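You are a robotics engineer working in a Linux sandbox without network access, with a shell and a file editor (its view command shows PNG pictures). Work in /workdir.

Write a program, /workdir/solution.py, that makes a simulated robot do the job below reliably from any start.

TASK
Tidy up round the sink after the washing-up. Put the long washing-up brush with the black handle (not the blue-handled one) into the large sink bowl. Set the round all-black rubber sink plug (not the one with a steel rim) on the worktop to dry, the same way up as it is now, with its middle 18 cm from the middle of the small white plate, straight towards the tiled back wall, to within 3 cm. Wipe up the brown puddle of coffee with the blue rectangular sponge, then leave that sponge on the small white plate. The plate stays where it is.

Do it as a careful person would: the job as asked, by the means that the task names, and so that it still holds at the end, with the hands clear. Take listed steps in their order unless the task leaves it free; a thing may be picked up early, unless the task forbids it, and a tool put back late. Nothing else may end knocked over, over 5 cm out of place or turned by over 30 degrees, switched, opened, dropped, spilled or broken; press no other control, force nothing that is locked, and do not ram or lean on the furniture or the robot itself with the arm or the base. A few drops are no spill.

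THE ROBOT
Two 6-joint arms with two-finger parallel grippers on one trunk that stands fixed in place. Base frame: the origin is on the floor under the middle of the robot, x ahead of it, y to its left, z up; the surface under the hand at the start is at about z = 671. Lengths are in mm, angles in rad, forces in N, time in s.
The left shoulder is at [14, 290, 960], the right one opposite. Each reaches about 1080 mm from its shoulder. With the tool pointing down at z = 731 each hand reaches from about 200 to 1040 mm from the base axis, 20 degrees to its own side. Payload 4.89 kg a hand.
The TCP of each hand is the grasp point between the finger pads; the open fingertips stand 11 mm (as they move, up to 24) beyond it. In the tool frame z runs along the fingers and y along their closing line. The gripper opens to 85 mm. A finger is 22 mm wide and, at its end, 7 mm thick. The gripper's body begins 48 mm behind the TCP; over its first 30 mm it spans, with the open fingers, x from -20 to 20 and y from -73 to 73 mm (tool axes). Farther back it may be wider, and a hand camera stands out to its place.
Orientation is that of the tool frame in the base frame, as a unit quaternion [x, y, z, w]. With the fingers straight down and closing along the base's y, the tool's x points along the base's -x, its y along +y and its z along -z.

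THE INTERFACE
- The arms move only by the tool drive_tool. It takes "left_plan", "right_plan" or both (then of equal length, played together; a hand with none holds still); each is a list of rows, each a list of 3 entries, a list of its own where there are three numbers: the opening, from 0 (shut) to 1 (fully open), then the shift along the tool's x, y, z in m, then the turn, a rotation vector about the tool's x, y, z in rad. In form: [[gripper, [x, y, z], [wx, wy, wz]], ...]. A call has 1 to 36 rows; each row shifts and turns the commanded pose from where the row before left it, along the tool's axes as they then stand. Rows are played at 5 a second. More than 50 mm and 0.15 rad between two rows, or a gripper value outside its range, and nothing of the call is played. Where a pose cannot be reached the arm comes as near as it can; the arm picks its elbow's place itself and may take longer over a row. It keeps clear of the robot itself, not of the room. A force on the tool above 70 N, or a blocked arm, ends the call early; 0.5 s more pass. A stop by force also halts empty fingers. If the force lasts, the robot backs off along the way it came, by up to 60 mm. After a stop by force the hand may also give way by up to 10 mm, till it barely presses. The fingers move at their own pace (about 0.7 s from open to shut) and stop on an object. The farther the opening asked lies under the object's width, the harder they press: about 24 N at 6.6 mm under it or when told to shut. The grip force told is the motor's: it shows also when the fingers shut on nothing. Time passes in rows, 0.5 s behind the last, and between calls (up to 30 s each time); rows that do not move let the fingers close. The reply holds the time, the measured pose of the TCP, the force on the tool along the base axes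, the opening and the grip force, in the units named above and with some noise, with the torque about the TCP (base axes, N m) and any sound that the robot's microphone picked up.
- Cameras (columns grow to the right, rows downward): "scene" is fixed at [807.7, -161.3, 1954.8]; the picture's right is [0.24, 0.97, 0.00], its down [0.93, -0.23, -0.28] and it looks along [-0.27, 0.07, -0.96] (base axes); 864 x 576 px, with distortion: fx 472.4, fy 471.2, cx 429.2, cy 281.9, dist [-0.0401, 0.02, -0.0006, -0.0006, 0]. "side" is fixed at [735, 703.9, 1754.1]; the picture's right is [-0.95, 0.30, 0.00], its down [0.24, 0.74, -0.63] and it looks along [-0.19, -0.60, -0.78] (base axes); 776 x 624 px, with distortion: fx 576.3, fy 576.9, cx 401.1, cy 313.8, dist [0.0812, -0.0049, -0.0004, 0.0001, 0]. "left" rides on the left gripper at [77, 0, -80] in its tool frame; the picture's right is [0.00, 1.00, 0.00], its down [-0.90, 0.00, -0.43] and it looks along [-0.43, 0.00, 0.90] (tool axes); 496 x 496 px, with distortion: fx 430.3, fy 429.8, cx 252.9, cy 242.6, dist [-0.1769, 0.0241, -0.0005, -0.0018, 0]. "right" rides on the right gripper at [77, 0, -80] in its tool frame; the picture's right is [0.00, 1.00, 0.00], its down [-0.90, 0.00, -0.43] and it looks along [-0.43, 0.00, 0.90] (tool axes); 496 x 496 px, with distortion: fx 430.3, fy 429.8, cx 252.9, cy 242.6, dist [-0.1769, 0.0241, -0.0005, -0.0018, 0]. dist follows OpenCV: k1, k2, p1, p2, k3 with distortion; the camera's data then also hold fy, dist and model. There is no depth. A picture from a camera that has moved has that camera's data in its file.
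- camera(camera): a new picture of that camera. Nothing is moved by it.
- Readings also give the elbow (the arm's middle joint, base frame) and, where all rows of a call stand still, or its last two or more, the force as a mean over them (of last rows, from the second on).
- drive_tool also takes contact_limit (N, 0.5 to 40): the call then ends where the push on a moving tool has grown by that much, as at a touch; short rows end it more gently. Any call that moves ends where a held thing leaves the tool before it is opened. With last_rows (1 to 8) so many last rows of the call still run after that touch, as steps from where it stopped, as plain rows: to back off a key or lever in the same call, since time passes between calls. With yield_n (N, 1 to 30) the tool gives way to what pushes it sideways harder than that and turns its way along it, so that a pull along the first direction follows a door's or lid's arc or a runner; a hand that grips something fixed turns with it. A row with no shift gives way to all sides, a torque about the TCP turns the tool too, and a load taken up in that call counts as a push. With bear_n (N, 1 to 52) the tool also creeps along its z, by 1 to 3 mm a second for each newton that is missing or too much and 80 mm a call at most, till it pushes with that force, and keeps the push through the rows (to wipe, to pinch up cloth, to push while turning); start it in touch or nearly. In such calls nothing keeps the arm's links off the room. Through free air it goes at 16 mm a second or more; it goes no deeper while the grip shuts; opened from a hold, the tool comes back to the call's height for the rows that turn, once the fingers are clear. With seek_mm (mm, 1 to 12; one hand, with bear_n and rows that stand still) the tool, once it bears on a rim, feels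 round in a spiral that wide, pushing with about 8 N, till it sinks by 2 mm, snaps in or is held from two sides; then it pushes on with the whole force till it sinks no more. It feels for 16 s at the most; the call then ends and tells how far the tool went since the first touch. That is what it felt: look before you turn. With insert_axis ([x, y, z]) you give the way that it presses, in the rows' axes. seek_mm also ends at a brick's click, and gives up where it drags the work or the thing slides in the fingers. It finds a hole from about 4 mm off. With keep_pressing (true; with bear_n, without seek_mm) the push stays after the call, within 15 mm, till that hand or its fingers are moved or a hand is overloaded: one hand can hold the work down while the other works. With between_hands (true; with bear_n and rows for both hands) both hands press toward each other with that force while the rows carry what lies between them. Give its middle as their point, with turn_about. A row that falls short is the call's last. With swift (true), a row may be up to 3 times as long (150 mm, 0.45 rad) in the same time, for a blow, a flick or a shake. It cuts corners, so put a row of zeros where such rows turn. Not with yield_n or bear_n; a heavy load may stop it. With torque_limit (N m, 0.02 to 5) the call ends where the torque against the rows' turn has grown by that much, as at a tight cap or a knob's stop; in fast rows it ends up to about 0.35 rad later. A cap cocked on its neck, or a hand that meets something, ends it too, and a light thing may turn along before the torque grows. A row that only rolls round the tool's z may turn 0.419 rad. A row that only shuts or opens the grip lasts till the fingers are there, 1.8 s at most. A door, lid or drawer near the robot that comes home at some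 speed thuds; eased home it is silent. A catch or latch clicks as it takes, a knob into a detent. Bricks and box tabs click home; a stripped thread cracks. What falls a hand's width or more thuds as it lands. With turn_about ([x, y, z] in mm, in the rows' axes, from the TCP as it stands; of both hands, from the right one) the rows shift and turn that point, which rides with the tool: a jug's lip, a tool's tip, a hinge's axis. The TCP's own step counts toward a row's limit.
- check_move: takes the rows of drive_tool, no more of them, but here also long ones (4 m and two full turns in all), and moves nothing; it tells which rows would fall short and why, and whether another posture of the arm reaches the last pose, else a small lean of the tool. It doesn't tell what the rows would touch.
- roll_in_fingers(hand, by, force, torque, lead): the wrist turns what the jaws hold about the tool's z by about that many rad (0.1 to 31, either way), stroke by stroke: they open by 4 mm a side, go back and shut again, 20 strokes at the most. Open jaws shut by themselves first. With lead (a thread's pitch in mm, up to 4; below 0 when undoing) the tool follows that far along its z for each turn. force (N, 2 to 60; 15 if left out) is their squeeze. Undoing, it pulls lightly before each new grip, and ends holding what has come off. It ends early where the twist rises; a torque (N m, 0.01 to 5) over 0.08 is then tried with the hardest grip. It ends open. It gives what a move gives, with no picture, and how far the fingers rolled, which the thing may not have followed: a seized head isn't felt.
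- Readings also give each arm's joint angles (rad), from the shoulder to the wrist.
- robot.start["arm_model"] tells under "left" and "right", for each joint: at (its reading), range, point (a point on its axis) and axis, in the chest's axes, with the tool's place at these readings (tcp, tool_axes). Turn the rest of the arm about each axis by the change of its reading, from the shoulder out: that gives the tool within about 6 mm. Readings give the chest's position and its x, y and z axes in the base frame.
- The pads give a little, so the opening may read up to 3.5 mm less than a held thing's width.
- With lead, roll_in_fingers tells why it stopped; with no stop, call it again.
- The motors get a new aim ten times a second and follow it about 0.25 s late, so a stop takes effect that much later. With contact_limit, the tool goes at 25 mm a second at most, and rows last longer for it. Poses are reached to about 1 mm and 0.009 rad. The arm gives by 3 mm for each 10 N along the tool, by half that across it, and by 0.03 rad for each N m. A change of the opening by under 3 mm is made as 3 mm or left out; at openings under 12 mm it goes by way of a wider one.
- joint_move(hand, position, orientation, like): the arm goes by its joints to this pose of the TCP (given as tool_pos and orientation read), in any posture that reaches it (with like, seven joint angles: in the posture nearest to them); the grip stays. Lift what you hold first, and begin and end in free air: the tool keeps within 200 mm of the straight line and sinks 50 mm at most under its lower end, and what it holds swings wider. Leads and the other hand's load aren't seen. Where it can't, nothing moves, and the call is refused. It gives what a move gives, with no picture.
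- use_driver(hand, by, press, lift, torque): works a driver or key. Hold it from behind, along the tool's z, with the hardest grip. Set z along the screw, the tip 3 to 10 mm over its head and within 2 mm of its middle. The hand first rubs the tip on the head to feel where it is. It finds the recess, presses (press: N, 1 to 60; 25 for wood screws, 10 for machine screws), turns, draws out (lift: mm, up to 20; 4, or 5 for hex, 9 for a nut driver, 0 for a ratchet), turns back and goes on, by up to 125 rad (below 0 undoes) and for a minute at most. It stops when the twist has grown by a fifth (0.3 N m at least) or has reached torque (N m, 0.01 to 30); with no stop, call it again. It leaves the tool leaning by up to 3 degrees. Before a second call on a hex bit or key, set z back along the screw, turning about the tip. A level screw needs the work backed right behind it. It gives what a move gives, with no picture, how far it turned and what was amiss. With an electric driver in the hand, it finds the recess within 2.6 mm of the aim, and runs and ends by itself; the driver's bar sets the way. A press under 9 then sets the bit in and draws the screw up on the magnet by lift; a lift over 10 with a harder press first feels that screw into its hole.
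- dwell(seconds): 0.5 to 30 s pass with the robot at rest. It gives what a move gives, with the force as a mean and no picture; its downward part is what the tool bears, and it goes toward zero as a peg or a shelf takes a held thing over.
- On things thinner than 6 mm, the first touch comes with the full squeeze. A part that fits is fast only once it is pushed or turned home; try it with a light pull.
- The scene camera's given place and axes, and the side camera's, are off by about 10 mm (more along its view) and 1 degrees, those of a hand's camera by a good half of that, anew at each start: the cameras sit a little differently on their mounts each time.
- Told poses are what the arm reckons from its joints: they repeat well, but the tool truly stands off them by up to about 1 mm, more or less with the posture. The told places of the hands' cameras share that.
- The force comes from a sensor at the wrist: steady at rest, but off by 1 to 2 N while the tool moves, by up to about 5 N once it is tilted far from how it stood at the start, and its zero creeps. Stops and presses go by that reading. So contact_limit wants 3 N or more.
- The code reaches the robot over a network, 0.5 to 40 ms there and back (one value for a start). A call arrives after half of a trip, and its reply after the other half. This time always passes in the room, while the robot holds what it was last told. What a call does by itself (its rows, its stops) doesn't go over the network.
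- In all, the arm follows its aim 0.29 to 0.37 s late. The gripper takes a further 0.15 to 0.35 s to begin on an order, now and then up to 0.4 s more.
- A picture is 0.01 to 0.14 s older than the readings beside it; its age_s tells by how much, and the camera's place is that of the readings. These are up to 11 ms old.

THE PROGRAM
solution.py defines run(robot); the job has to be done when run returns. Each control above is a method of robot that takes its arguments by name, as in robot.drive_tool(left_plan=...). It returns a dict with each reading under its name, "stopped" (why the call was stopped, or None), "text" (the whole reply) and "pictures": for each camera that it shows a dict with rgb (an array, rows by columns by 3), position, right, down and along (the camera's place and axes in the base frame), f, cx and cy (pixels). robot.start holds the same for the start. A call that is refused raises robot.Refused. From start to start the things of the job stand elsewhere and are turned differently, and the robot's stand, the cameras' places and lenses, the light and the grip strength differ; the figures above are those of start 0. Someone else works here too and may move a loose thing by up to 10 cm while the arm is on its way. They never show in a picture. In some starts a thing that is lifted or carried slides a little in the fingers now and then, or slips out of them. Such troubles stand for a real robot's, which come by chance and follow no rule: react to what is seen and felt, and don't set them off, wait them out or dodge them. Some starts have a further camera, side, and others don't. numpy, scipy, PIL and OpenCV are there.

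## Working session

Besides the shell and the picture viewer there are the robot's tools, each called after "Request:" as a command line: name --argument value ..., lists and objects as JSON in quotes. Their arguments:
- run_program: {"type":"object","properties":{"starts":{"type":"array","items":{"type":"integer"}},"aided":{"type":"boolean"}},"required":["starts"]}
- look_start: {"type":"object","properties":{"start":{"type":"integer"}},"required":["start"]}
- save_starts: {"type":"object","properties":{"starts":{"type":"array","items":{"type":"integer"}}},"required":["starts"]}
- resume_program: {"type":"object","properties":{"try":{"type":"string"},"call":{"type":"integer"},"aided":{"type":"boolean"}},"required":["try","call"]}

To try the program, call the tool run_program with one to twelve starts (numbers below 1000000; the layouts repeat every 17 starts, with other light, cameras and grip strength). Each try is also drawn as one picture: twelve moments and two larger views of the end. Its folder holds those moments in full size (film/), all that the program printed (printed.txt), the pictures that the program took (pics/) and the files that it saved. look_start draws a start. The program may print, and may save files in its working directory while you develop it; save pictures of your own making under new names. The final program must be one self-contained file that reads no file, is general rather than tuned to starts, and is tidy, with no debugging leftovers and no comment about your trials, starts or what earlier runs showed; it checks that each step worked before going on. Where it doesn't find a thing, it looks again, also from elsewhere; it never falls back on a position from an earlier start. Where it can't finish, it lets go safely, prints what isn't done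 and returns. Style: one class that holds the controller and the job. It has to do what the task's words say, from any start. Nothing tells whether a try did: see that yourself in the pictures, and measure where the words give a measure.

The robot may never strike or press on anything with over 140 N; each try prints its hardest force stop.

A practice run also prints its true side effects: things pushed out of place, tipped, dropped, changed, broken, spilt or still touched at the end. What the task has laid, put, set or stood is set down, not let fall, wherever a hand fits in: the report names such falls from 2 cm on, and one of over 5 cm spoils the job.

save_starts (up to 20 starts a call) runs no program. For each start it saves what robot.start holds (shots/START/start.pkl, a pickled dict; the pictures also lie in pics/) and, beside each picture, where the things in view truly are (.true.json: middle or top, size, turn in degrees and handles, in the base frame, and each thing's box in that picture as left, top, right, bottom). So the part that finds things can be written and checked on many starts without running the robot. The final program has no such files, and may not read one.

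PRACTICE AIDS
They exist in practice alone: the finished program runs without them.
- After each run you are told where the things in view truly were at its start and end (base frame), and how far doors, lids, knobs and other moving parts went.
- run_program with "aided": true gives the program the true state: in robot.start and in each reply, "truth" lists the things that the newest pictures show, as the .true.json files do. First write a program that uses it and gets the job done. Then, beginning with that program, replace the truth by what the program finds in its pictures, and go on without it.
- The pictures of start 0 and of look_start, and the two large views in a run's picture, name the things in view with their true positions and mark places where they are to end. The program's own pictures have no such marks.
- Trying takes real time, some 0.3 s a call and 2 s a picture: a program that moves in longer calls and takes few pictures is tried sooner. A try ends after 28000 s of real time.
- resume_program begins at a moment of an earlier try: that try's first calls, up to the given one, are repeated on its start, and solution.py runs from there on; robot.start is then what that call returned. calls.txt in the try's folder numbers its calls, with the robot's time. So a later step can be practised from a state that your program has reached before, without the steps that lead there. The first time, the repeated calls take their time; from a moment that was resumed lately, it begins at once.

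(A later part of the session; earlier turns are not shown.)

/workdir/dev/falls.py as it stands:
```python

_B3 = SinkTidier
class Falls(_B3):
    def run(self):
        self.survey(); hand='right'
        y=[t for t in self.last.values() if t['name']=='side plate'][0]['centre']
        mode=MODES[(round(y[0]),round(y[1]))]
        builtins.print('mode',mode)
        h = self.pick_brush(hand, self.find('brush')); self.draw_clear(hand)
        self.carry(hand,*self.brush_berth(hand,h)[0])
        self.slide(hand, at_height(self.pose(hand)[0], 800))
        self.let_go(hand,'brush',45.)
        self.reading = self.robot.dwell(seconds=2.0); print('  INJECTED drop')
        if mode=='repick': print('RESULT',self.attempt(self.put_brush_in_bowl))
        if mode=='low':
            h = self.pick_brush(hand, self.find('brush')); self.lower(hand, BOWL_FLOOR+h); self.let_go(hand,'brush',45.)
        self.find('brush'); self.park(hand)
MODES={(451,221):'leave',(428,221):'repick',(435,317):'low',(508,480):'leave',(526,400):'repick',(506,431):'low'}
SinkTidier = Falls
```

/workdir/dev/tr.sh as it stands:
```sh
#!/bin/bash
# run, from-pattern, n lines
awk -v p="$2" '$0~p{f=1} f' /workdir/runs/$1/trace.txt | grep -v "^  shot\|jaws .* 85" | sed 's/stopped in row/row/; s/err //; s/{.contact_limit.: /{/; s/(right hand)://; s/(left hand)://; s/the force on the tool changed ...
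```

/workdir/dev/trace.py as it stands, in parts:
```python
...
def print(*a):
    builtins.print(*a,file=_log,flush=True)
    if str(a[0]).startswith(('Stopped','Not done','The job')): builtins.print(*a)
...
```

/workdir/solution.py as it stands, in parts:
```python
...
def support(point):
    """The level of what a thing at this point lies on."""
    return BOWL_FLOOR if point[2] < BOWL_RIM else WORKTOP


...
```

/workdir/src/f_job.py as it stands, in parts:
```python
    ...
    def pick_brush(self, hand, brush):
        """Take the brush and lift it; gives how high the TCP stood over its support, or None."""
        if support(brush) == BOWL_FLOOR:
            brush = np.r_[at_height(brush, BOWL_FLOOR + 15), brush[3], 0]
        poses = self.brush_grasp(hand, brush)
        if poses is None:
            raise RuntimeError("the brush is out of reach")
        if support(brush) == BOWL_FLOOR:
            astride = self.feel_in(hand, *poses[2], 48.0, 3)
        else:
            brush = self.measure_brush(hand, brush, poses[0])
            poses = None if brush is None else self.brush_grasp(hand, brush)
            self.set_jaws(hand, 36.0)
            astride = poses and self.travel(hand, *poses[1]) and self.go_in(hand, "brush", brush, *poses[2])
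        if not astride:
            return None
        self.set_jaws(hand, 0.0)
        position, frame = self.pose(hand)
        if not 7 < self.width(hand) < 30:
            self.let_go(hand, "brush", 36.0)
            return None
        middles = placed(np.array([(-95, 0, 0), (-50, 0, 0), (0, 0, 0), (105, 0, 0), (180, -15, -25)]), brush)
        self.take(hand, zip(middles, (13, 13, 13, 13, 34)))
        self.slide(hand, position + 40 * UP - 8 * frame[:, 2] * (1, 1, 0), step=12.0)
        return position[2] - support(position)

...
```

Request:
run_program --starts '[17,18,19,32,20,21]' --aided true

```text
start 17: the program ran to its end; ended at 82 s after 42 calls; force stops 0; side effects: dish brush was dropped, not set down; dish brush was let fall 8 cm into its place; picture: runs/017_start17/film.png
truly, at the start (base frame, mm): dish brush middle [883.0, -188.0, 937.0], turned -90.0 degrees; large sink bowl top [550.0, -316.0, 667.0], turned -90.0 degrees; rubber stopper middle [895.0, -389.0, 924.0], turned -90.0 degrees; left worktop top [550.0, 320.0, 910.0], turned -90.0 degrees; blue sponge middle [380.0, 0.0, 923.0]; side plate top [451.0, 221.0, 916.0], turned -90.0 degrees; side plate middle [451.0, 221.0, 920.0], turned -90.0 degrees; tap spout middle [765.0, -543.0, 1259.0], turned to 0.0 degrees (shut -42.0, open 42.0); lid middle [814.0, -36.0, 1039.0], turned -50.0 degrees; tap lever middle [844.0, -594.0, 1027.0], turned to 0.0 degrees (shut 0.0, open 28.0); tap heat control middle [845.0, -588.0, 997.0], turned to 0.0 degrees (shut 0.0, open 60.0); rinse aid bottle middle [814.0, -36.0, 977.0], turned -50.0 degrees
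truly, at the end (base frame, mm): dish brush middle [559.0, -343.0, 691.0], turned -98.0 degrees; large sink bowl top [550.0, -316.0, 667.0], turned -90.0 degrees; rubber stopper middle [895.0, -389.0, 924.0], turned -90.0 degrees; left worktop top [550.0, 320.0, 910.0], turned -90.0 degrees; blue sponge middle [380.0, 0.0, 923.0]; side plate top [451.0, 221.0, 916.0], turned -90.0 degrees; side plate middle [451.0, 221.0, 920.0], turned -90.0 degrees
truly, parts that move: tap spout turns from -42 (shut) to 42 (open) degrees: 0 at the start, 0 to 0 on the way, 0 at the end; tap lever turns from 0 (shut) to 28 (open) degrees: 0 at the start, 0 to 0 on the way, 0 at the end; tap heat control turns from 0 (shut) to 60 (open) degrees: 0 at the start, 0 to 0 on the way, 0 at the end; top drawer slides from 0 (shut) to 477 (open) mm: 0 at the start, 0 to 0 on the way, 0 at the end; left sink cupboard door turns from 0 (shut) to 108 (open) degrees: 0 at the start, 0 to 0 on the way, 0 at the end
mode leave

start 18: the program ran to its end; ended at 105 s after 53 calls; force stops 0; side effects: dish brush is still touched; picture: runs/017_start18/film.png
truly, at the start (base frame, mm): dish brush middle [933.0, -138.0, 937.0], turned -90.0 degrees; large sink bowl top [600.0, -266.0, 667.0], turned -90.0 degrees; rubber stopper middle [945.0, -339.0, 924.0], turned -90.0 degrees; left worktop top [600.0, 370.0, 910.0], turned -90.0 degrees; blue sponge middle [430.0, 50.0, 923.0]; side plate top [428.0, 221.0, 916.0], turned -90.0 degrees; side plate middle [428.0, 221.0, 920.0], turned -90.0 degrees; tap spout middle [815.0, -493.0, 1259.0], turned to 0.0 degrees (shut -42.0, open 42.0); lid middle [864.0, 14.0, 1039.0], turned -50.0 degrees
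truly, at the end (base frame, mm): dish brush middle [670.0, -271.0, 757.0], turned -107.0 degrees; large sink bowl top [600.0, -266.0, 667.0], turned -90.0 degrees; rubber stopper middle [945.0, -339.0, 924.0], turned -90.0 degrees; left worktop top [600.0, 370.0, 910.0], turned -90.0 degrees; blue sponge middle [430.0, 50.0, 923.0]; side plate top [428.0, 221.0, 916.0], turned -90.0 degrees; strainer basket middle [745.0, -273.0, 635.0], turned -78.0 degrees; side plate middle [428.0, 221.0, 920.0], turned -90.0 degrees; straw brush middle [957.0, -127.0, 913.0], turned -87.0 degrees; brush dish middle [921.0, -20.0, 922.0], turned -90.0 degrees; rinse aid bottle middle [864.0, 14.0, 976.0], turned -50.0 degrees; pan brush middle [974.0, -70.0, 922.0], turned -89.0 degrees; lid middle [864.0, 14.0, 1038.0], turned -50.0 degrees; strainer basket middle [696.0, -677.0, 683.0], turned -50.0 degrees; tap heat control middle [895.0, -538.0, 997.0], turned to 0.0 degrees (shut 0.0, open 60.0); tap lever middle [894.0, -544.0, 1027.0], turned to 0.0 degrees (shut 0.0, open 28.0)
truly, parts that move: tap spout turns from -42 (shut) to 42 (open) degrees: 0 at the start, 0 to 0 on the way, 0 at the end; tap lever turns from 0 (shut) to 28 (open) degrees: 0 at the start, 0 to 0 on the way, 0 at the end; tap heat control turns from 0 (shut) to 60 (open) degrees: 0 at the start, 0 to 0 on the way, 0 at the end
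mode repick

start 19: the program ran to its end; ended at 115 s after 57 calls; force stops 0; side effects: dish brush was dropped, not set down; dish brush was let fall 6 cm into its place; picture: runs/017_start19/film.png
truly, at the start (base frame, mm): dish brush middle [833.0, -138.0, 937.0], turned -90.0 degrees; large sink bowl top [500.0, -266.0, 667.0], turned -90.0 degrees; rubber stopper middle [845.0, -339.0, 924.0], turned -90.0 degrees; left worktop top [500.0, 370.0, 910.0], turned -90.0 degrees; blue sponge middle [330.0, 50.0, 923.0]; side plate top [435.0, 317.0, 916.0], turned -90.0 degrees; side plate middle [435.0, 317.0, 920.0], turned -90.0 degrees; lid middle [764.0, 14.0, 1039.0], turned -50.0 degrees; tap spout middle [715.0, -493.0, 1259.0], turned to 0.0 degrees (shut -42.0, open 42.0); rinse aid bottle middle [764.0, 14.0, 977.0], turned -50.0 degrees; kitchen roll middle [810.0, 570.0, 1025.0], turned -90.0 degrees; brush dish middle [821.0, -20.0, 922.0], turned -90.0 degrees; tap lever middle [794.0, -544.0, 1027.0], turned to 0.0 degrees (shut 0.0, open 28.0); tap heat control middle [795.0, -538.0, 997.0], turned to 0.0 degrees (shut 0.0, open 60.0); straw brush middle [857.0, -127.0, 913.0], turned -87.0 degrees
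truly, at the end (base frame, mm): dish brush middle [514.0, -293.0, 691.0], turned -108.0 degrees; large sink bowl top [500.0, -266.0, 667.0], turned -90.0 degrees; rubber stopper middle [845.0, -339.0, 924.0], turned -90.0 degrees; left worktop top [500.0, 370.0, 910.0], turned -90.0 degrees; blue sponge middle [330.0, 50.0, 923.0]; side plate top [435.0, 317.0, 916.0], turned -90.0 degrees; side plate middle [435.0, 317.0, 920.0], turned -90.0 degrees; tap spout middle [715.0, -493.0, 1259.0], turned to 0.0 degrees (shut -42.0, open 42.0)
truly, parts that move: tap spout turns from -42 (shut) to 42 (open) degrees: 0 at the start, 0 to 0 on the way, 0 at the end; tap lever turns from 0 (shut) to 28 (open) degrees: 0 at the start, 0 to 0 on the way, 0 at the end; tap heat control turns from 0 (shut) to 60 (open) degrees: 0 at the start, 0 to 0 on the way, 0 at the end
mode low

start 32: the program ran to its end; ended at 84 s after 45 calls; force stops 0; side effects: dish brush was dropped, not set down; dish brush was let fall 7 cm into its place; picture: runs/017_start32/film.png
truly, at the start (base frame, mm): dish brush middle [883.0, -88.0, 937.0], turned -90.0 degrees; large sink bowl top [550.0, -216.0, 667.0], turned -90.0 degrees; rubber stopper middle [895.0, -289.0, 924.0], turned -90.0 degrees; left worktop top [550.0, 420.0, 910.0], turned -90.0 degrees; blue sponge middle [380.0, 100.0, 923.0]; side plate top [508.0, 480.0, 916.0], turned -90.0 degrees; side plate middle [508.0, 480.0, 920.0], turned -90.0 degrees; lid middle [814.0, 64.0, 1039.0], turned -50.0 degrees; tap spout middle [765.0, -442.0, 1259.0], turned to 0.0 degrees (shut -42.0, open 42.0)
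truly, at the end (base frame, mm): dish brush middle [551.0, -242.0, 691.0], turned -97.0 degrees; large sink bowl top [550.0, -216.0, 667.0], turned -90.0 degrees; rubber stopper middle [895.0, -289.0, 924.0], turned -90.0 degrees; left worktop top [550.0, 420.0, 910.0], turned -90.0 degrees; blue sponge middle [380.0, 100.0, 923.0]; side plate top [508.0, 480.0, 916.0], turned -90.0 degrees; side plate middle [508.0, 480.0, 920.0], turned -90.0 degrees; tap spout middle [765.0, -442.0, 1259.0], turned to 0.0 degrees (shut -42.0, open 42.0)
truly, parts that move: tap spout turns from -42 (shut) to 42 (open) degrees: 0 at the start, 0 to 0 on the way, 0 at the end; top drawer slides from 0 (shut) to 477 (open) mm: 0 at the start, 0 to 0 on the way, 0 at the end; tap lever turns from 0 (shut) to 28 (open) degrees: 0 at the start, 0 to 0 on the way, 0 at the end; tap heat control turns from 0 (shut) to 60 (open) degrees: 0 at the start, 0 to 0 on the way, 0 at the end; left sink cupboard door turns from 0 (shut) to 108 (open) degrees: 0 at the start, 0 to 0 on the way, 0 at the end
mode leave

start 20: the program ran to its end; ended at 106 s after 54 calls; force stops 0; side effects: dish brush is still touched; picture: runs/017_start20/film.png
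truly, at the start (base frame, mm): dish brush middle [833.0, -188.0, 937.0], turned -90.0 degrees; large sink bowl top [500.0, -316.0, 667.0], turned -90.0 degrees; rubber stopper middle [845.0, -389.0, 924.0], turned -90.0 degrees; left worktop top [500.0, 320.0, 910.0], turned -90.0 degrees; blue sponge middle [330.0, 0.0, 923.0]; side plate top [526.0, 400.0, 916.0], turned -90.0 degrees; side plate middle [526.0, 400.0, 920.0], turned -90.0 degrees; lid middle [764.0, -36.0, 1039.0], turned -50.0 degrees; tap spout middle [715.0, -543.0, 1259.0], turned to 0.0 degrees (shut -42.0, open 42.0); rinse aid bottle middle [764.0, -36.0, 977.0], turned -50.0 degrees; brush dish middle [821.0, -70.0, 922.0], turned -90.0 degrees
truly, at the end (base frame, mm): dish brush middle [574.0, -317.0, 757.0], turned -96.0 degrees; large sink bowl top [500.0, -316.0, 667.0], turned -90.0 degrees; rubber stopper middle [845.0, -389.0, 924.0], turned -90.0 degrees; left worktop top [500.0, 320.0, 910.0], turned -90.0 degrees; blue sponge middle [330.0, 0.0, 923.0]; side plate top [526.0, 400.0, 916.0], turned -90.0 degrees; strainer basket middle [645.0, -323.0, 635.0], turned -78.0 degrees; lid middle [764.0, -36.0, 1038.0], turned -50.0 degrees; rinse aid bottle middle [764.0, -36.0, 976.0], turned -50.0 degrees; straw brush middle [857.0, -177.0, 913.0], turned -87.0 degrees; tap spout middle [715.0, -543.0, 1259.0], turned to 0.0 degrees (shut -42.0, open 42.0); brush dish middle [821.0, -70.0, 922.0], turned -90.0 degrees; pan brush middle [874.0, -120.0, 922.0], turned -89.0 degrees; strainer basket middle [596.0, -727.0, 683.0], turned -50.0 degrees; tap heat control middle [795.0, -588.0, 997.0], turned to 0.0 degrees (shut 0.0, open 60.0); grey rag middle [832.0, -631.0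, 934.0], its own corners [[761.0, -579.0, 916.0], [755.0, -687.0, 913.0], [821.0, -704.0, 952.0], [828.0, -582.0, 943.0]], 25% lying open
truly, parts that move: tap spout turns from -42 (shut) to 42 (open) degrees: 0 at the start, 0 to 0 on the way, 0 at the end; tap lever turns from 0 (shut) to 28 (open) degrees: 0 at the start, 0 to 0 on the way, 0 at the end; tap heat control turns from 0 (shut) to 60 (open) degrees: 0 at the start, 0 to 0 on the way, 0 at the end
mode repick

start 21: the program ran to its end; ended at 110 s after 54 calls; force stops 0; side effects: none; picture: runs/017_start21/film.png
truly, at the start (base frame, mm): dish brush middle [883.0, -138.0, 937.0], turned -90.0 degrees; large sink bowl top [550.0, -266.0, 667.0], turned -90.0 degrees; rubber stopper middle [895.0, -339.0, 924.0], turned -90.0 degrees; left worktop top [550.0, 370.0, 910.0], turned -90.0 degrees; blue sponge middle [380.0, 50.0, 923.0]; side plate top [506.0, 431.0, 916.0], turned -90.0 degrees; side plate middle [506.0, 431.0, 920.0], turned -90.0 degrees; kitchen roll middle [860.0, 570.0, 1025.0], turned -90.0 degrees; lid middle [814.0, 14.0, 1039.0], turned -50.0 degrees; rinse aid bottle middle [814.0, 14.0, 977.0], turned -50.0 degrees
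truly, at the end (base frame, mm): dish brush middle [565.0, -292.0, 691.0], turned -106.0 degrees; large sink bowl top [550.0, -266.0, 667.0], turned -90.0 degrees; rubber stopper middle [895.0, -339.0, 924.0], turned -90.0 degrees; left worktop top [550.0, 370.0, 910.0], turned -90.0 degrees; blue sponge middle [380.0, 50.0, 923.0]; side plate top [506.0, 431.0, 916.0], turned -90.0 degrees; side plate middle [506.0, 431.0, 920.0], turned -90.0 degrees; tap spout middle [765.0, -492.0, 1259.0], turned to 0.0 degrees (shut -42.0, open 42.0)
truly, parts that move: tap spout turns from -42 (shut) to 42 (open) degrees: 0 at the start, 0 to 0 on the way, 0 at the end; tap lever turns from 0 (shut) to 28 (open) degrees: 0 at the start, 0 to 0 on the way, 0 at the end; tap heat control turns from 0 (shut) to 60 (open) degrees: 0 at the start, 0 to 0 on the way, 0 at the end
mode low
```

```bash
cd /workdir; for s in 18 19 21; do echo == $s; dev/tr.sh 017_start$s INJECTED 22; done
```

```text
== 18
 INJECTED drop
 75.7 r n=17 to [ 553 -257 1048] [ 1.2 0.7 -0.6] yaw 0 w 85.0 0.0 F [0.1, 0.1, -0.5] gap 171 
 TRUTH dish brush [589.0, -294.0, 691.0] -100.0 1 [664.0, 719.0] t 75.7
 79.5 r n=3 to [ 620 -262 1048] [-0.2 0.4 -0.3] yaw 0 w 85.0 0.0 F [-0.5, 0.1, 0.3] gap 123 
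 FOUND brush [ 5.8982e+02 -3.5416e+02 6.7877e+02 1.6800e+00 -3.0000e-01]
 jaws right 48.0 -> 48.3 0.2
 88.1 r n=19 to [ 601 -279 752] [-0.6 -1.1 0.8] yaw 98 w 48.3 0.0 F [-1.6, -1.3, -0.1] gap 77 
 92.4 r n=21 to [ 582 -298 677] [ 4.3 4.6 15.9] yaw 98 w 48.3 0.0 F [-1.8, -1.0, 1.0] gap 18 {4} STOP row 19 force
 93.3 r n=1 to [ 587 -293 696] [-0.6 0.2 0.2] yaw 98 w 48.3 0.0 F [-1.3, -1.2, -0.4] gap 21 
 jaws right 0.0 -> 12.9 25.2
 96.2 r n=4 to [ 588 -291 736] [-0.4 -0.4 -0.2] yaw 98 w 12.9 24.4 F [-1.4, -0.8, -1.3] gap -4 
 TRUTH dish brush [598.0, -293.0, 731.0] -107.0 3 [702.0, 759.0] t 96.2
 97.9 r n=4 to [ 659 -269 761] [-0.4 -0.2 0.6] yaw 98 w 12.9 25.3 F [-1.4, -1.2, -1.2] gap 22 
 TRUTH dish brush [670.0, -271.0, 757.0] -107.0 3 [729.0, 784.0] t 97.9
 TROUBLE put_brush_in_bowl there is no way down into the bowl
RESULT there is no way down into the bowl
 102.6 l n=19 to [ 447 -234 1015] [-4. 20.8 6. ] yaw 0 w 85.0 0.0 F [1.1, 0.6, 0.0] gap 50 
 104.7 l n=7 to [ 485 -134 973] [ 0.7 -0.1 0.3] yaw 28 w 85.0 0.1 F [1.8, 0.2, 0.7] gap 40 
 FOUND brush [ 5.0824e+02 -2.0274e+02 9.2100e+02 3.2500e+00 -3.0000e-02]
== 19
 INJECTED drop
 77.4 r n=17 to [ 452 -257 1048] [0. 0.6 0. ] yaw 0 w 85.2 0.0 F [0.0, -0.1, -0.1] gap 171 
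 TRUTH dish brush [496.0, -293.0, 691.0] -100.0 1 [664.0, 719.0] t 77.4
 81.2 r n=3 to [ 519 -263 1048] [ 0.6 -0.2 0.4] yaw 0 w 85.2 0.0 F [-0.2, -0.1, 0.0] gap 121 
 FOUND brush [ 4.9500e+02 -3.5216e+02 6.8671e+02 1.6900e+00 -1.6000e-01]
 jaws right 48.0 -> 48.0 0.1
 89.8 r n=19 to [ 506 -277 752] [ 0.1 0.9 -0.4] yaw 99 w 48.0 0.0 F [0.6, 0.9, 0.0] gap 76 
 93.9 r n=20 to [ 486 -296 677] [ 4. 4.8 15.6] yaw 99 w 48.0 0.0 F [0.3, -0.1, 1.4] gap 17 {4} STOP row 18 force
 94.8 r n=1 to [ 491 -291 695] [ 0.6 -0.3 0.6] yaw 99 w 48.5 0.1 F [0.1, 0.1, -0.7] gap 20 
 jaws right 0.0 -> 13.2 20.7
 98.4 r n=4 to [ 493 -289 736] [-0. 0. 0.2] yaw 99 w 13.2 20.7 F [0.9, -0.1, -0.9] gap -3 
 TRUTH dish brush [505.0, -291.0, 731.0] -104.0 2 [703.0, 759.0] t 98.4
 101.6 r n=16 to [ 493 -289 676] [-0.3 0.5 19.6] yaw 99 w 13.2 20.8 F [0.4, 0.4, 1.0] gap -44 {4} STOP row 13 force
 TRUTH dish brush [505.0, -290.0, 691.0] -105.0 3 [663.0, 719.0] t 101.6
 jaws right 45.0 -> 44.9 0.0
 104.3 r n=3 to [ 510 -272 761] [-0.5 0.3 -0.3] yaw 99 w 44.9 0.0 F [0.3, 0.1, -0.3] gap 86 
 TRUTH dish brush [513.0, -292.0, 691.0] -107.0 1 [664.0, 719.0] t 104.3
 110.3 r n=19 to [ 432 -288 1048] [-0.2 1.1 0.1] yaw 0 w 84.7 0.1 F [0.0, 0.0, -0.4] gap 161 
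 FOUND brush [ 5.0732e+02 -3.5147e+02 6.7956e+02 1.4600e+00 -2.4000e-01]
 114.7 r n=6 to [ 390 -300 1210] [-0.7 -0.3 -0.4] yaw 0 w 84.7 0.0 F [0.1, 0.3, -0.8] gap 207 
== 21
 INJECTED drop
 76.6 r n=17 to [ 502 -257 1048] [ 0.4 -0.6 0.7] yaw -1 w 85.2 0.0 F [-0.4, 0.5, -0.3] gap 172 
 TRUTH dish brush [548.0, -290.0, 691.0] -98.0 1 [664.0, 718.0] t 76.6
 FOUND brush [ 5.4765e+02 -3.4547e+02 7.0200e+02 1.7200e+00 1.6000e-01]
 jaws right 48.0 -> 48.4 0.1
 85.7 r n=19 to [ 557 -270 752] [-1.5 -0.3 0.1] yaw 100 w 48.4 0.0 F [-0.6, -0.1, 1.4] gap 76 
 89.8 r n=20 to [ 537 -290 677] [ 4.8 3.6 15.5] yaw 100 w 48.4 0.1 F [-0.8, 0.5, 2.8] gap 17 {4} STOP row 18 force
 90.7 r n=1 to [ 543 -285 696] [-0.5 0.2 -0.2] yaw 100 w 48.4 0.1 F [-0.6, 0.0, 1.5] gap 20 
 jaws right 0.0 -> 13.6 20.1
 94.1 r n=4 to [ 544 -283 736] [ 0.2 -0. -0.1] yaw 100 w 13.6 19.9 F [-0.6, -0.4, -0.2] gap -4 
 TRUTH dish brush [557.0, -289.0, 731.0] -103.0 2 [703.0, 759.0] t 94.1
 97.1 r n=15 to [ 545 -283 676] [ 0. 0.2 19.4] yaw 100 w 13.6 19.6 F [0.2, 0.3, 2.1] gap -44 {4} STOP row 12 force
 TRUTH dish brush [557.0, -289.0, 691.0] -103.0 3 [663.0, 718.0] t 97.1
 jaws right 45.0 -> 45.6 0.1
 99.8 r n=3 to [ 561 -266 761] [-0.3 0. 0.6] yaw 100 w 45.6 0.0 F [-0.3, -0.2, 0.4] gap 86 
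 TRUTH dish brush [565.0, -292.0, 691.0] -106.0 1 [663.0, 719.0] t 99.8
 105.8 r n=19 to [ 484 -282 1048] [-0.1 0.1 -0.3] yaw -1 w 85.2 0.1 F [-0.1, 0.4, 0.1] gap 161 
 FOUND brush [ 5.6091e+02 -3.5098e+02 6.8676e+02 1.5300e+00 -4.0000e-02]
 109.9 r n=6 to [ 390 -300 1210] [ 0. -0.8 -0.2] yaw 0 w 85.2 0.0 F [0.4, 0.3, -0.4] gap 247 
```

```bash
cd /workdir; python - <<'EOF'
import json,glob
f=sorted(glob.glob('shots/0/pics/*scene*.true.json'))[0]
d=json.load(open(f)); print({k:v for k,v in d.items() if k!='things'})
for t in d['things']:
    if t['name'] in('large sink bowl','dish brush','side plate','left worktop','rubber stopper','blue sponge'): print(t)
EOF
grep -h "TRUTH dish brush" runs/010_*/trace.txt runs/013_*/trace.txt | awk '{print}' | tail -0
for r in runs/010_* runs/013_*; do echo -n "$r "; grep "^bowl" $r/trace.txt | tr '\n' ' '; grep "TRUTH dish brush" $r/trace.txt | tail -1; done
```

```text
{'time_s': 0.0}
{'name': 'dish brush', 'centre': [883.0, -188.0, 937.0], 'size': [309.0, 94.0, 50.0], 'yaw': -90.0, 'tilt': 1, 'foot_top_z': [910.0, 965.0], 'box': [360, 419, 496, 490]}
{'name': 'large sink bowl', 'top': [550.0, -316.0, 667.0], 'size': [317.0, 150.0], 'yaw': -90.0}
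{'name': 'rubber stopper', 'centre': [895.0, -389.0, 924.0], 'size': [87.0, 87.0, 28.0], 'yaw': -90.0, 'tilt': 0, 'foot_top_z': [910.0, 938.0], 'box': [311, 466, 355, 502]}
{'name': 'left worktop', 'top': [550.0, 320.0, 910.0], 'size': [500.0, 420.0], 'yaw': -90.0}
{'name': 'blue sponge', 'centre': [380.0, 0.0, 923.0], 'corners': [[413.0, -40.0, 924.0], [407.0, 45.0, 924.0], [347.0, 40.0, 923.0], [353.0, -45.0, 924.0]], 'top_z': 936.0, 'box': [429, 201, 472, 237]}
{'name': 'side plate', 'top': [451.0, 221.0, 916.0], 'size': [117.0, 117.0], 'yaw': -90.0}
{'name': 'side plate', 'centre': [451.0, 221.0, 920.0], 'size': [200.0, 197.0, 20.0], 'yaw': -90.0, 'tilt': 0, 'foot_top_z': [910.0, 930.0], 'box': [506, 186, 590, 263]}
runs/010_start17 bowl [ 629.1 -313.8    0. ] 0.26    TRUTH dish brush [563.0, -313.0, 690.0] -88.0 1 [664.0, 717.0] t 73.7
runs/010_start18 bowl [ 681. -262.    0.] -0.44    TRUTH dish brush [611.0, -261.0, 690.0] -88.0 1 [663.0, 717.0] t 71.2
runs/010_start19 bowl [ 579.6 -264.     0. ] 0.02    TRUTH dish brush [510.0, -262.0, 690.0] -89.0 1 [664.0, 717.0] t 73.1
runs/010_start20 bowl [ 578.4 -314.4    0. ] -0.47    TRUTH dish brush [515.0, -310.0, 690.0] -89.0 1 [663.0, 718.0] t 72.7
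runs/010_start21 bowl [ 630.3 -263.2    0. ] -0.54    TRUTH dish brush [563.0, -263.0, 690.0] -88.0 1 [663.0, 717.0] t 72.8
runs/010_start22 bowl [ 631.2 -263.     0. ] -0.15    TRUTH dish brush [564.0, -263.0, 690.0] -85.0 1 [664.0, 717.0] t 75.4
runs/010_start23 bowl [ 630.6 -214.6    0. ] 0.01    TRUTH dish brush [545.0, -223.0, 691.0] -83.0 0 [666.0, 716.0] t 78.6
runs/010_start24 bowl [ 631.4 -262.8    0. ] -0.53    TRUTH dish brush [565.0, -259.0, 690.0] -89.0 1 [663.0, 718.0] t 72.8
runs/010_start25 bowl [ 629.8 -313.8    0. ] -0.16    TRUTH dish brush [563.0, -310.0, 690.0] -89.0 1 [663.0, 718.0] t 73.0
runs/010_start26 bowl [ 630.9 -314.5    0. ] -0.12    TRUTH dish brush [562.0, -310.0, 690.0] -88.0 1 [663.0, 718.0] t 73.0
runs/010_start27 bowl [ 630.9 -313.7    0. ] -0.23    TRUTH dish brush [563.0, -310.0, 690.0] -87.0 1 [663.0, 717.0] t 69.0
runs/010_start28 bowl [ 630.5 -313.2    0. ] -0.39    TRUTH dish brush [564.0, -312.0, 690.0] -86.0 1 [663.0, 717.0] t 71.7
runs/013_start12 bowl [ 681.2 -263.2    0. ] -0.47    TRUTH dish brush [611.0, -261.0, 690.0] -85.0 1 [663.0, 717.0] t 72.5
runs/013_start13 bowl [ 629.9 -263.     0. ] -0.53    TRUTH dish brush [564.0, -260.0, 690.0] -89.0 1 [663.0, 718.0] t 72.2
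runs/013_start15 bowl [ 630.9 -213.7    0. ] -0.23    TRUTH dish brush [561.0, -211.0, 690.0] -85.0 1 [664.0, 717.0] t 75.5
runs/013_start29 bowl [ 681.  -264.3    0. ] 0.14    TRUTH dish brush [618.0, -262.0, 690.0] -86.0 1 [663.0, 717.0] t 73.3
runs/013_start30 bowl [ 631.2 -264.9    0. ] -0.31    TRUTH dish brush [564.0, -261.0, 690.0] -88.0 1 [663.0, 718.0] t 72.3
runs/013_start31 bowl [ 632.1 -313.9    0. ] -0.25    TRUTH dish brush [560.0, -310.0, 690.0] -85.0 1 [663.0, 717.0] t 74.7
runs/013_start32 bowl [ 631.9 -212.5    0. ] -0.15    TRUTH dish brush [676.0, 426.0, 934.0] -68.0 0 [908.0, 960.0] t 280.6
runs/013_start33 bowl [ 631.8 -212.6    0. ] -0.66    TRUTH dish brush [571.0, -208.0, 690.0] -90.0 1 [663.0, 718.0] t 75.0
runs/013_start34 bowl [ 630.2 -314.2    0. ] -0.46    TRUTH dish brush [562.0, -310.0, 690.0] -88.0 1 [663.0, 718.0] t 73.9
runs/013_start5 bowl [ 631.4 -264.     0. ] -0.58    TRUTH dish brush [562.0, -259.0, 690.0] -84.0 1 [663.0, 717.0] t 75.5
runs/013_start7 bowl [ 630.9 -264.2    0. ] -0.08    TRUTH dish brush [560.0, -262.0, 690.0] -88.0 1 [664.0, 717.0] t 70.9
runs/013_start9 bowl [ 629.3 -315.     0. ] -0.45    TRUTH dish brush [628.0, -367.0, 677.0] -124.0 168 [643.0, 712.0] t 70.9
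```

```bash
cd /workdir; python - <<'EOF'
def sub(f,a,b):
    s=open(f).read(); assert s.count(a)==1,(f,a,s.count(a)); open(f,'w').write(s.replace(a,b))
F='src/f_job.py'
sub(F,'''(180, -15, -25)]), brush)
''','''(180, -15, 0)]), brush)
        middles[-1, 2] = support(brush) + 31
''')
EOF
sed -i "s/^MODES=.*/import collections; MODES=collections.defaultdict(lambda:'repick')/" dev/falls.py
cat src/*.py dev/trace.py dev/falls.py > solution.py; dev/tr.sh 017_start21 "FOUND brush" 22 | tail -9
```

```text
 64.5 r n=8 to [ 563 -257 1000] [ 0.1 -0.4 0.4] yaw 104 w 12.4 21.0 F [0.4, 0.6, -0.8] gap 85 
 TRUTH dish brush [568.0, -257.0, 983.0] -87.0 32 [914.0, 1051.0] t 64.5
 67.0 r n=9 to [ 564 -258 800] [-0.7 -0.5 -0.8] yaw 104 w 12.4 19.9 F [-0.2, 0.0, 0.1] gap 48 
 TRUTH dish brush [567.0, -257.0, 781.0] -87.0 32 [713.0, 850.0] t 67.0
 jaws right 45.0 -> 45.6 0.1
 INJECTED drop
 76.6 r n=17 to [ 502 -257 1048] [ 0.4 -0.6 0.7] yaw -1 w 85.2 0.0 F [-0.4, 0.5, -0.3] gap 172 
 TRUTH dish brush [548.0, -290.0, 691.0] -98.0 1 [664.0, 718.0] t 76.6
 FOUND brush [ 5.4765e+02 -3.4547e+02 7.0200e+02 1.7200e+00 1.6000e-01]
```

Request:
run_program --starts '[17,18,19,32,20]' --aided true

```text
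start 17: the program ran to its end; ended at 124 s after 59 calls; force stops 0; side effects: dish brush was dropped, not set down; dish brush was let fall 6 cm into its place; picture: runs/018_start17/film.png
truly, at the start (base frame, mm): dish brush middle [883.0, -188.0, 937.0], turned -90.0 degrees; large sink bowl top [550.0, -316.0, 667.0], turned -90.0 degrees; rubber stopper middle [895.0, -389.0, 924.0], turned -90.0 degrees; left worktop top [550.0, 320.0, 910.0], turned -90.0 degrees; blue sponge middle [380.0, 0.0, 923.0]; side plate top [451.0, 221.0, 916.0], turned -90.0 degrees; side plate middle [451.0, 221.0, 920.0], turned -90.0 degrees; tap spout middle [765.0, -543.0, 1259.0], turned to 0.0 degrees (shut -42.0, open 42.0); lid middle [814.0, -36.0, 1039.0], turned -50.0 degrees; tap lever middle [844.0, -594.0, 1027.0], turned to 0.0 degrees (shut 0.0, open 28.0); tap heat control middle [845.0, -588.0, 997.0], turned to 0.0 degrees (shut 0.0, open 60.0); rinse aid bottle middle [814.0, -36.0, 977.0], turned -50.0 degrees
truly, at the end (base frame, mm): dish brush middle [572.0, -310.0, 685.0], turned -84.0 degrees; large sink bowl top [550.0, -316.0, 667.0], turned -90.0 degrees; rubber stopper middle [895.0, -389.0, 924.0], turned -90.0 degrees; left worktop top [550.0, 320.0, 910.0], turned -90.0 degrees; blue sponge middle [380.0, 0.0, 923.0]; side plate top [451.0, 221.0, 916.0], turned -90.0 degrees; side plate middle [451.0, 221.0, 920.0], turned -90.0 degrees; tap spout middle [765.0, -543.0, 1259.0], turned to 0.0 degrees (shut -42.0, open 42.0)
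truly, parts that move: tap spout turns from -42 (shut) to 42 (open) degrees: 0 at the start, 0 to 0 on the way, 0 at the end; tap lever turns from 0 (shut) to 28 (open) degrees: 0 at the start, 0 to 0 on the way, 0 at the end; tap heat control turns from 0 (shut) to 60 (open) degrees: 0 at the start, 0 to 0 on the way, 0 at the end; top drawer slides from 0 (shut) to 477 (open) mm: 0 at the start, 0 to 0 on the way, 0 at the end; left sink cupboard door turns from 0 (shut) to 108 (open) degrees: 0 at the start, 0 to 0 on the way, 0 at the end
mode repick

start 18: the program ran to its end; ended at 124 s after 61 calls; force stops 0; side effects: dish brush was dropped, not set down; dish brush was let fall 5 cm into its place; picture: runs/018_start18/film.png
truly, at the start (base frame, mm): dish brush middle [933.0, -138.0, 937.0], turned -90.0 degrees; large sink bowl top [600.0, -266.0, 667.0], turned -90.0 degrees; rubber stopper middle [945.0, -339.0, 924.0], turned -90.0 degrees; left worktop top [600.0, 370.0, 910.0], turned -90.0 degrees; blue sponge middle [430.0, 50.0, 923.0]; side plate top [428.0, 221.0, 916.0], turned -90.0 degrees; side plate middle [428.0, 221.0, 920.0], turned -90.0 degrees; tap spout middle [815.0, -493.0, 1259.0], turned to 0.0 degrees (shut -42.0, open 42.0); lid middle [864.0, 14.0, 1039.0], turned -50.0 degrees
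truly, at the end (base frame, mm): dish brush middle [631.0, -261.0, 690.0], turned -122.0 degrees; large sink bowl top [600.0, -266.0, 667.0], turned -90.0 degrees; rubber stopper middle [945.0, -339.0, 924.0], turned -90.0 degrees; left worktop top [600.0, 370.0, 910.0], turned -90.0 degrees; blue sponge middle [430.0, 50.0, 923.0]; side plate top [428.0, 221.0, 916.0], turned -90.0 degrees; side plate middle [428.0, 221.0, 920.0], turned -90.0 degrees
truly, parts that move: tap spout turns from -42 (shut) to 42 (open) degrees: 0 at the start, 0 to 0 on the way, 0 at the end; tap lever turns from 0 (shut) to 28 (open) degrees: 0 at the start, 0 to 0 on the way, 0 at the end; tap heat control turns from 0 (shut) to 60 (open) degrees: 0 at the start, 0 to 0 on the way, 0 at the end
mode repick

start 19: the program ran to its end; ended at 126 s after 61 calls; force stops 0; side effects: dish brush was let fall 4 cm into its place; picture: runs/018_start19/film.png
truly, at the start (base frame, mm): dish brush middle [833.0, -138.0, 937.0], turned -90.0 degrees; large sink bowl top [500.0, -266.0, 667.0], turned -90.0 degrees; rubber stopper middle [845.0, -339.0, 924.0], turned -90.0 degrees; left worktop top [500.0, 370.0, 910.0], turned -90.0 degrees; blue sponge middle [330.0, 50.0, 923.0]; side plate top [435.0, 317.0, 916.0], turned -90.0 degrees; side plate middle [435.0, 317.0, 920.0], turned -90.0 degrees; lid middle [764.0, 14.0, 1039.0], turned -50.0 degrees; tap spout middle [715.0, -493.0, 1259.0], turned to 0.0 degrees (shut -42.0, open 42.0); rinse aid bottle middle [764.0, 14.0, 977.0], turned -50.0 degrees; kitchen roll middle [810.0, 570.0, 1025.0], turned -90.0 degrees; brush dish middle [821.0, -20.0, 922.0], turned -90.0 degrees; tap lever middle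 [794.0, -544.0, 1027.0], turned to 0.0 degrees (shut 0.0, open 28.0); tap heat control middle [795.0, -538.0, 997.0], turned to 0.0 degrees (shut 0.0, open 60.0); straw brush middle [857.0, -127.0, 913.0], turned -87.0 degrees
truly, at the end (base frame, mm): dish brush middle [527.0, -254.0, 691.0], turned -94.0 degrees; large sink bowl top [500.0, -266.0, 667.0], turned -90.0 degrees; rubber stopper middle [837.0, -354.0, 924.0], turned -83.0 degrees; left worktop top [500.0, 370.0, 910.0], turned -90.0 degrees; blue sponge middle [330.0, 50.0, 923.0]; side plate top [435.0, 317.0, 916.0], turned -90.0 degrees; side plate middle [435.0, 317.0, 920.0], turned -90.0 degrees; tap spout middle [715.0, -493.0, 1259.0], turned to 0.0 degrees (shut -42.0, open 42.0)
truly, parts that move: tap spout turns from -42 (shut) to 42 (open) degrees: 0 at the start, 0 to 0 on the way, 0 at the end; tap lever turns from 0 (shut) to 28 (open) degrees: 0 at the start, 0 to 0 on the way, 0 at the end; tap heat control turns from 0 (shut) to 60 (open) degrees: 0 at the start, 0 to 0 on the way, 0 at the end
mode repick

start 32: the program ran to its end; ended at 120 s after 59 calls; force stops 0; side effects: dish brush was let fall 4 cm into its place; picture: runs/018_start32/film.png
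truly, at the start (base frame, mm): dish brush middle [883.0, -88.0, 937.0], turned -90.0 degrees; large sink bowl top [550.0, -216.0, 667.0], turned -90.0 degrees; rubber stopper middle [895.0, -289.0, 924.0], turned -90.0 degrees; left worktop top [550.0, 420.0, 910.0], turned -90.0 degrees; blue sponge middle [380.0, 100.0, 923.0]; side plate top [508.0, 480.0, 916.0], turned -90.0 degrees; side plate middle [508.0, 480.0, 920.0], turned -90.0 degrees; lid middle [814.0, 64.0, 1039.0], turned -50.0 degrees; tap spout middle [765.0, -442.0, 1259.0], turned to 0.0 degrees (shut -42.0, open 42.0)
truly, at the end (base frame, mm): dish brush middle [575.0, -212.0, 685.0], turned -83.0 degrees; large sink bowl top [550.0, -216.0, 667.0], turned -90.0 degrees; rubber stopper middle [895.0, -289.0, 924.0], turned -90.0 degrees; left worktop top [550.0, 420.0, 910.0], turned -90.0 degrees; blue sponge middle [380.0, 100.0, 923.0]; side plate top [508.0, 480.0, 916.0], turned -90.0 degrees; side plate middle [508.0, 480.0, 920.0], turned -90.0 degrees; tap spout middle [765.0, -442.0, 1259.0], turned to 0.0 degrees (shut -42.0, open 42.0)
truly, parts that move: tap spout turns from -42 (shut) to 42 (open) degrees: 0 at the start, 0 to 0 on the way, 0 at the end; top drawer slides from 0 (shut) to 477 (open) mm: 0 at the start, 0 to 0 on the way, 0 at the end; tap lever turns from 0 (shut) to 28 (open) degrees: 0 at the start, 0 to 0 on the way, 0 at the end; tap heat control turns from 0 (shut) to 60 (open) degrees: 0 at the start, 0 to 0 on the way, 0 at the end; left sink cupboard door turns from 0 (shut) to 108 (open) degrees: 0 at the start, 0 to 0 on the way, 0 at the end
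mode repick

start 20: the program ran to its end; ended at 122 s after 59 calls; force stops 0; side effects: dish brush was dropped, not set down; dish brush was let fall 6 cm into its place; picture: runs/018_start20/film.png
truly, at the start (base frame, mm): dish brush middle [833.0, -188.0, 937.0], turned -90.0 degrees; large sink bowl top [500.0, -316.0, 667.0], turned -90.0 degrees; rubber stopper middle [845.0, -389.0, 924.0], turned -90.0 degrees; left worktop top [500.0, 320.0, 910.0], turned -90.0 degrees; blue sponge middle [330.0, 0.0, 923.0]; side plate top [526.0, 400.0, 916.0], turned -90.0 degrees; side plate middle [526.0, 400.0, 920.0], turned -90.0 degrees; lid middle [764.0, -36.0, 1039.0], turned -50.0 degrees; tap spout middle [715.0, -543.0, 1259.0], turned to 0.0 degrees (shut -42.0, open 42.0); rinse aid bottle middle [764.0, -36.0, 977.0], turned -50.0 degrees; brush dish middle [821.0, -70.0, 922.0], turned -90.0 degrees
truly, at the end (base frame, mm): dish brush middle [522.0, -309.0, 685.0], turned -83.0 degrees; large sink bowl top [500.0, -316.0, 667.0], turned -90.0 degrees; rubber stopper middle [845.0, -389.0, 924.0], turned -90.0 degrees; left worktop top [500.0, 320.0, 910.0], turned -90.0 degrees; blue sponge middle [330.0, 0.0, 923.0]; side plate top [526.0, 400.0, 916.0], turned -90.0 degrees; side plate middle [526.0, 400.0, 920.0], turned -90.0 degrees; tap spout middle [715.0, -543.0, 1259.0], turned to 0.0 degrees (shut -42.0, open 42.0)
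truly, parts that move: tap spout turns from -42 (shut) to 42 (open) degrees: 0 at the start, 0 to 0 on the way, 0 at the end; tap lever turns from 0 (shut) to 28 (open) degrees: 0 at the start, 0 to 0 on the way, 0 at the end; tap heat control turns from 0 (shut) to 60 (open) degrees: 0 at the start, 0 to 0 on the way, 0 at the end
mode repick
```

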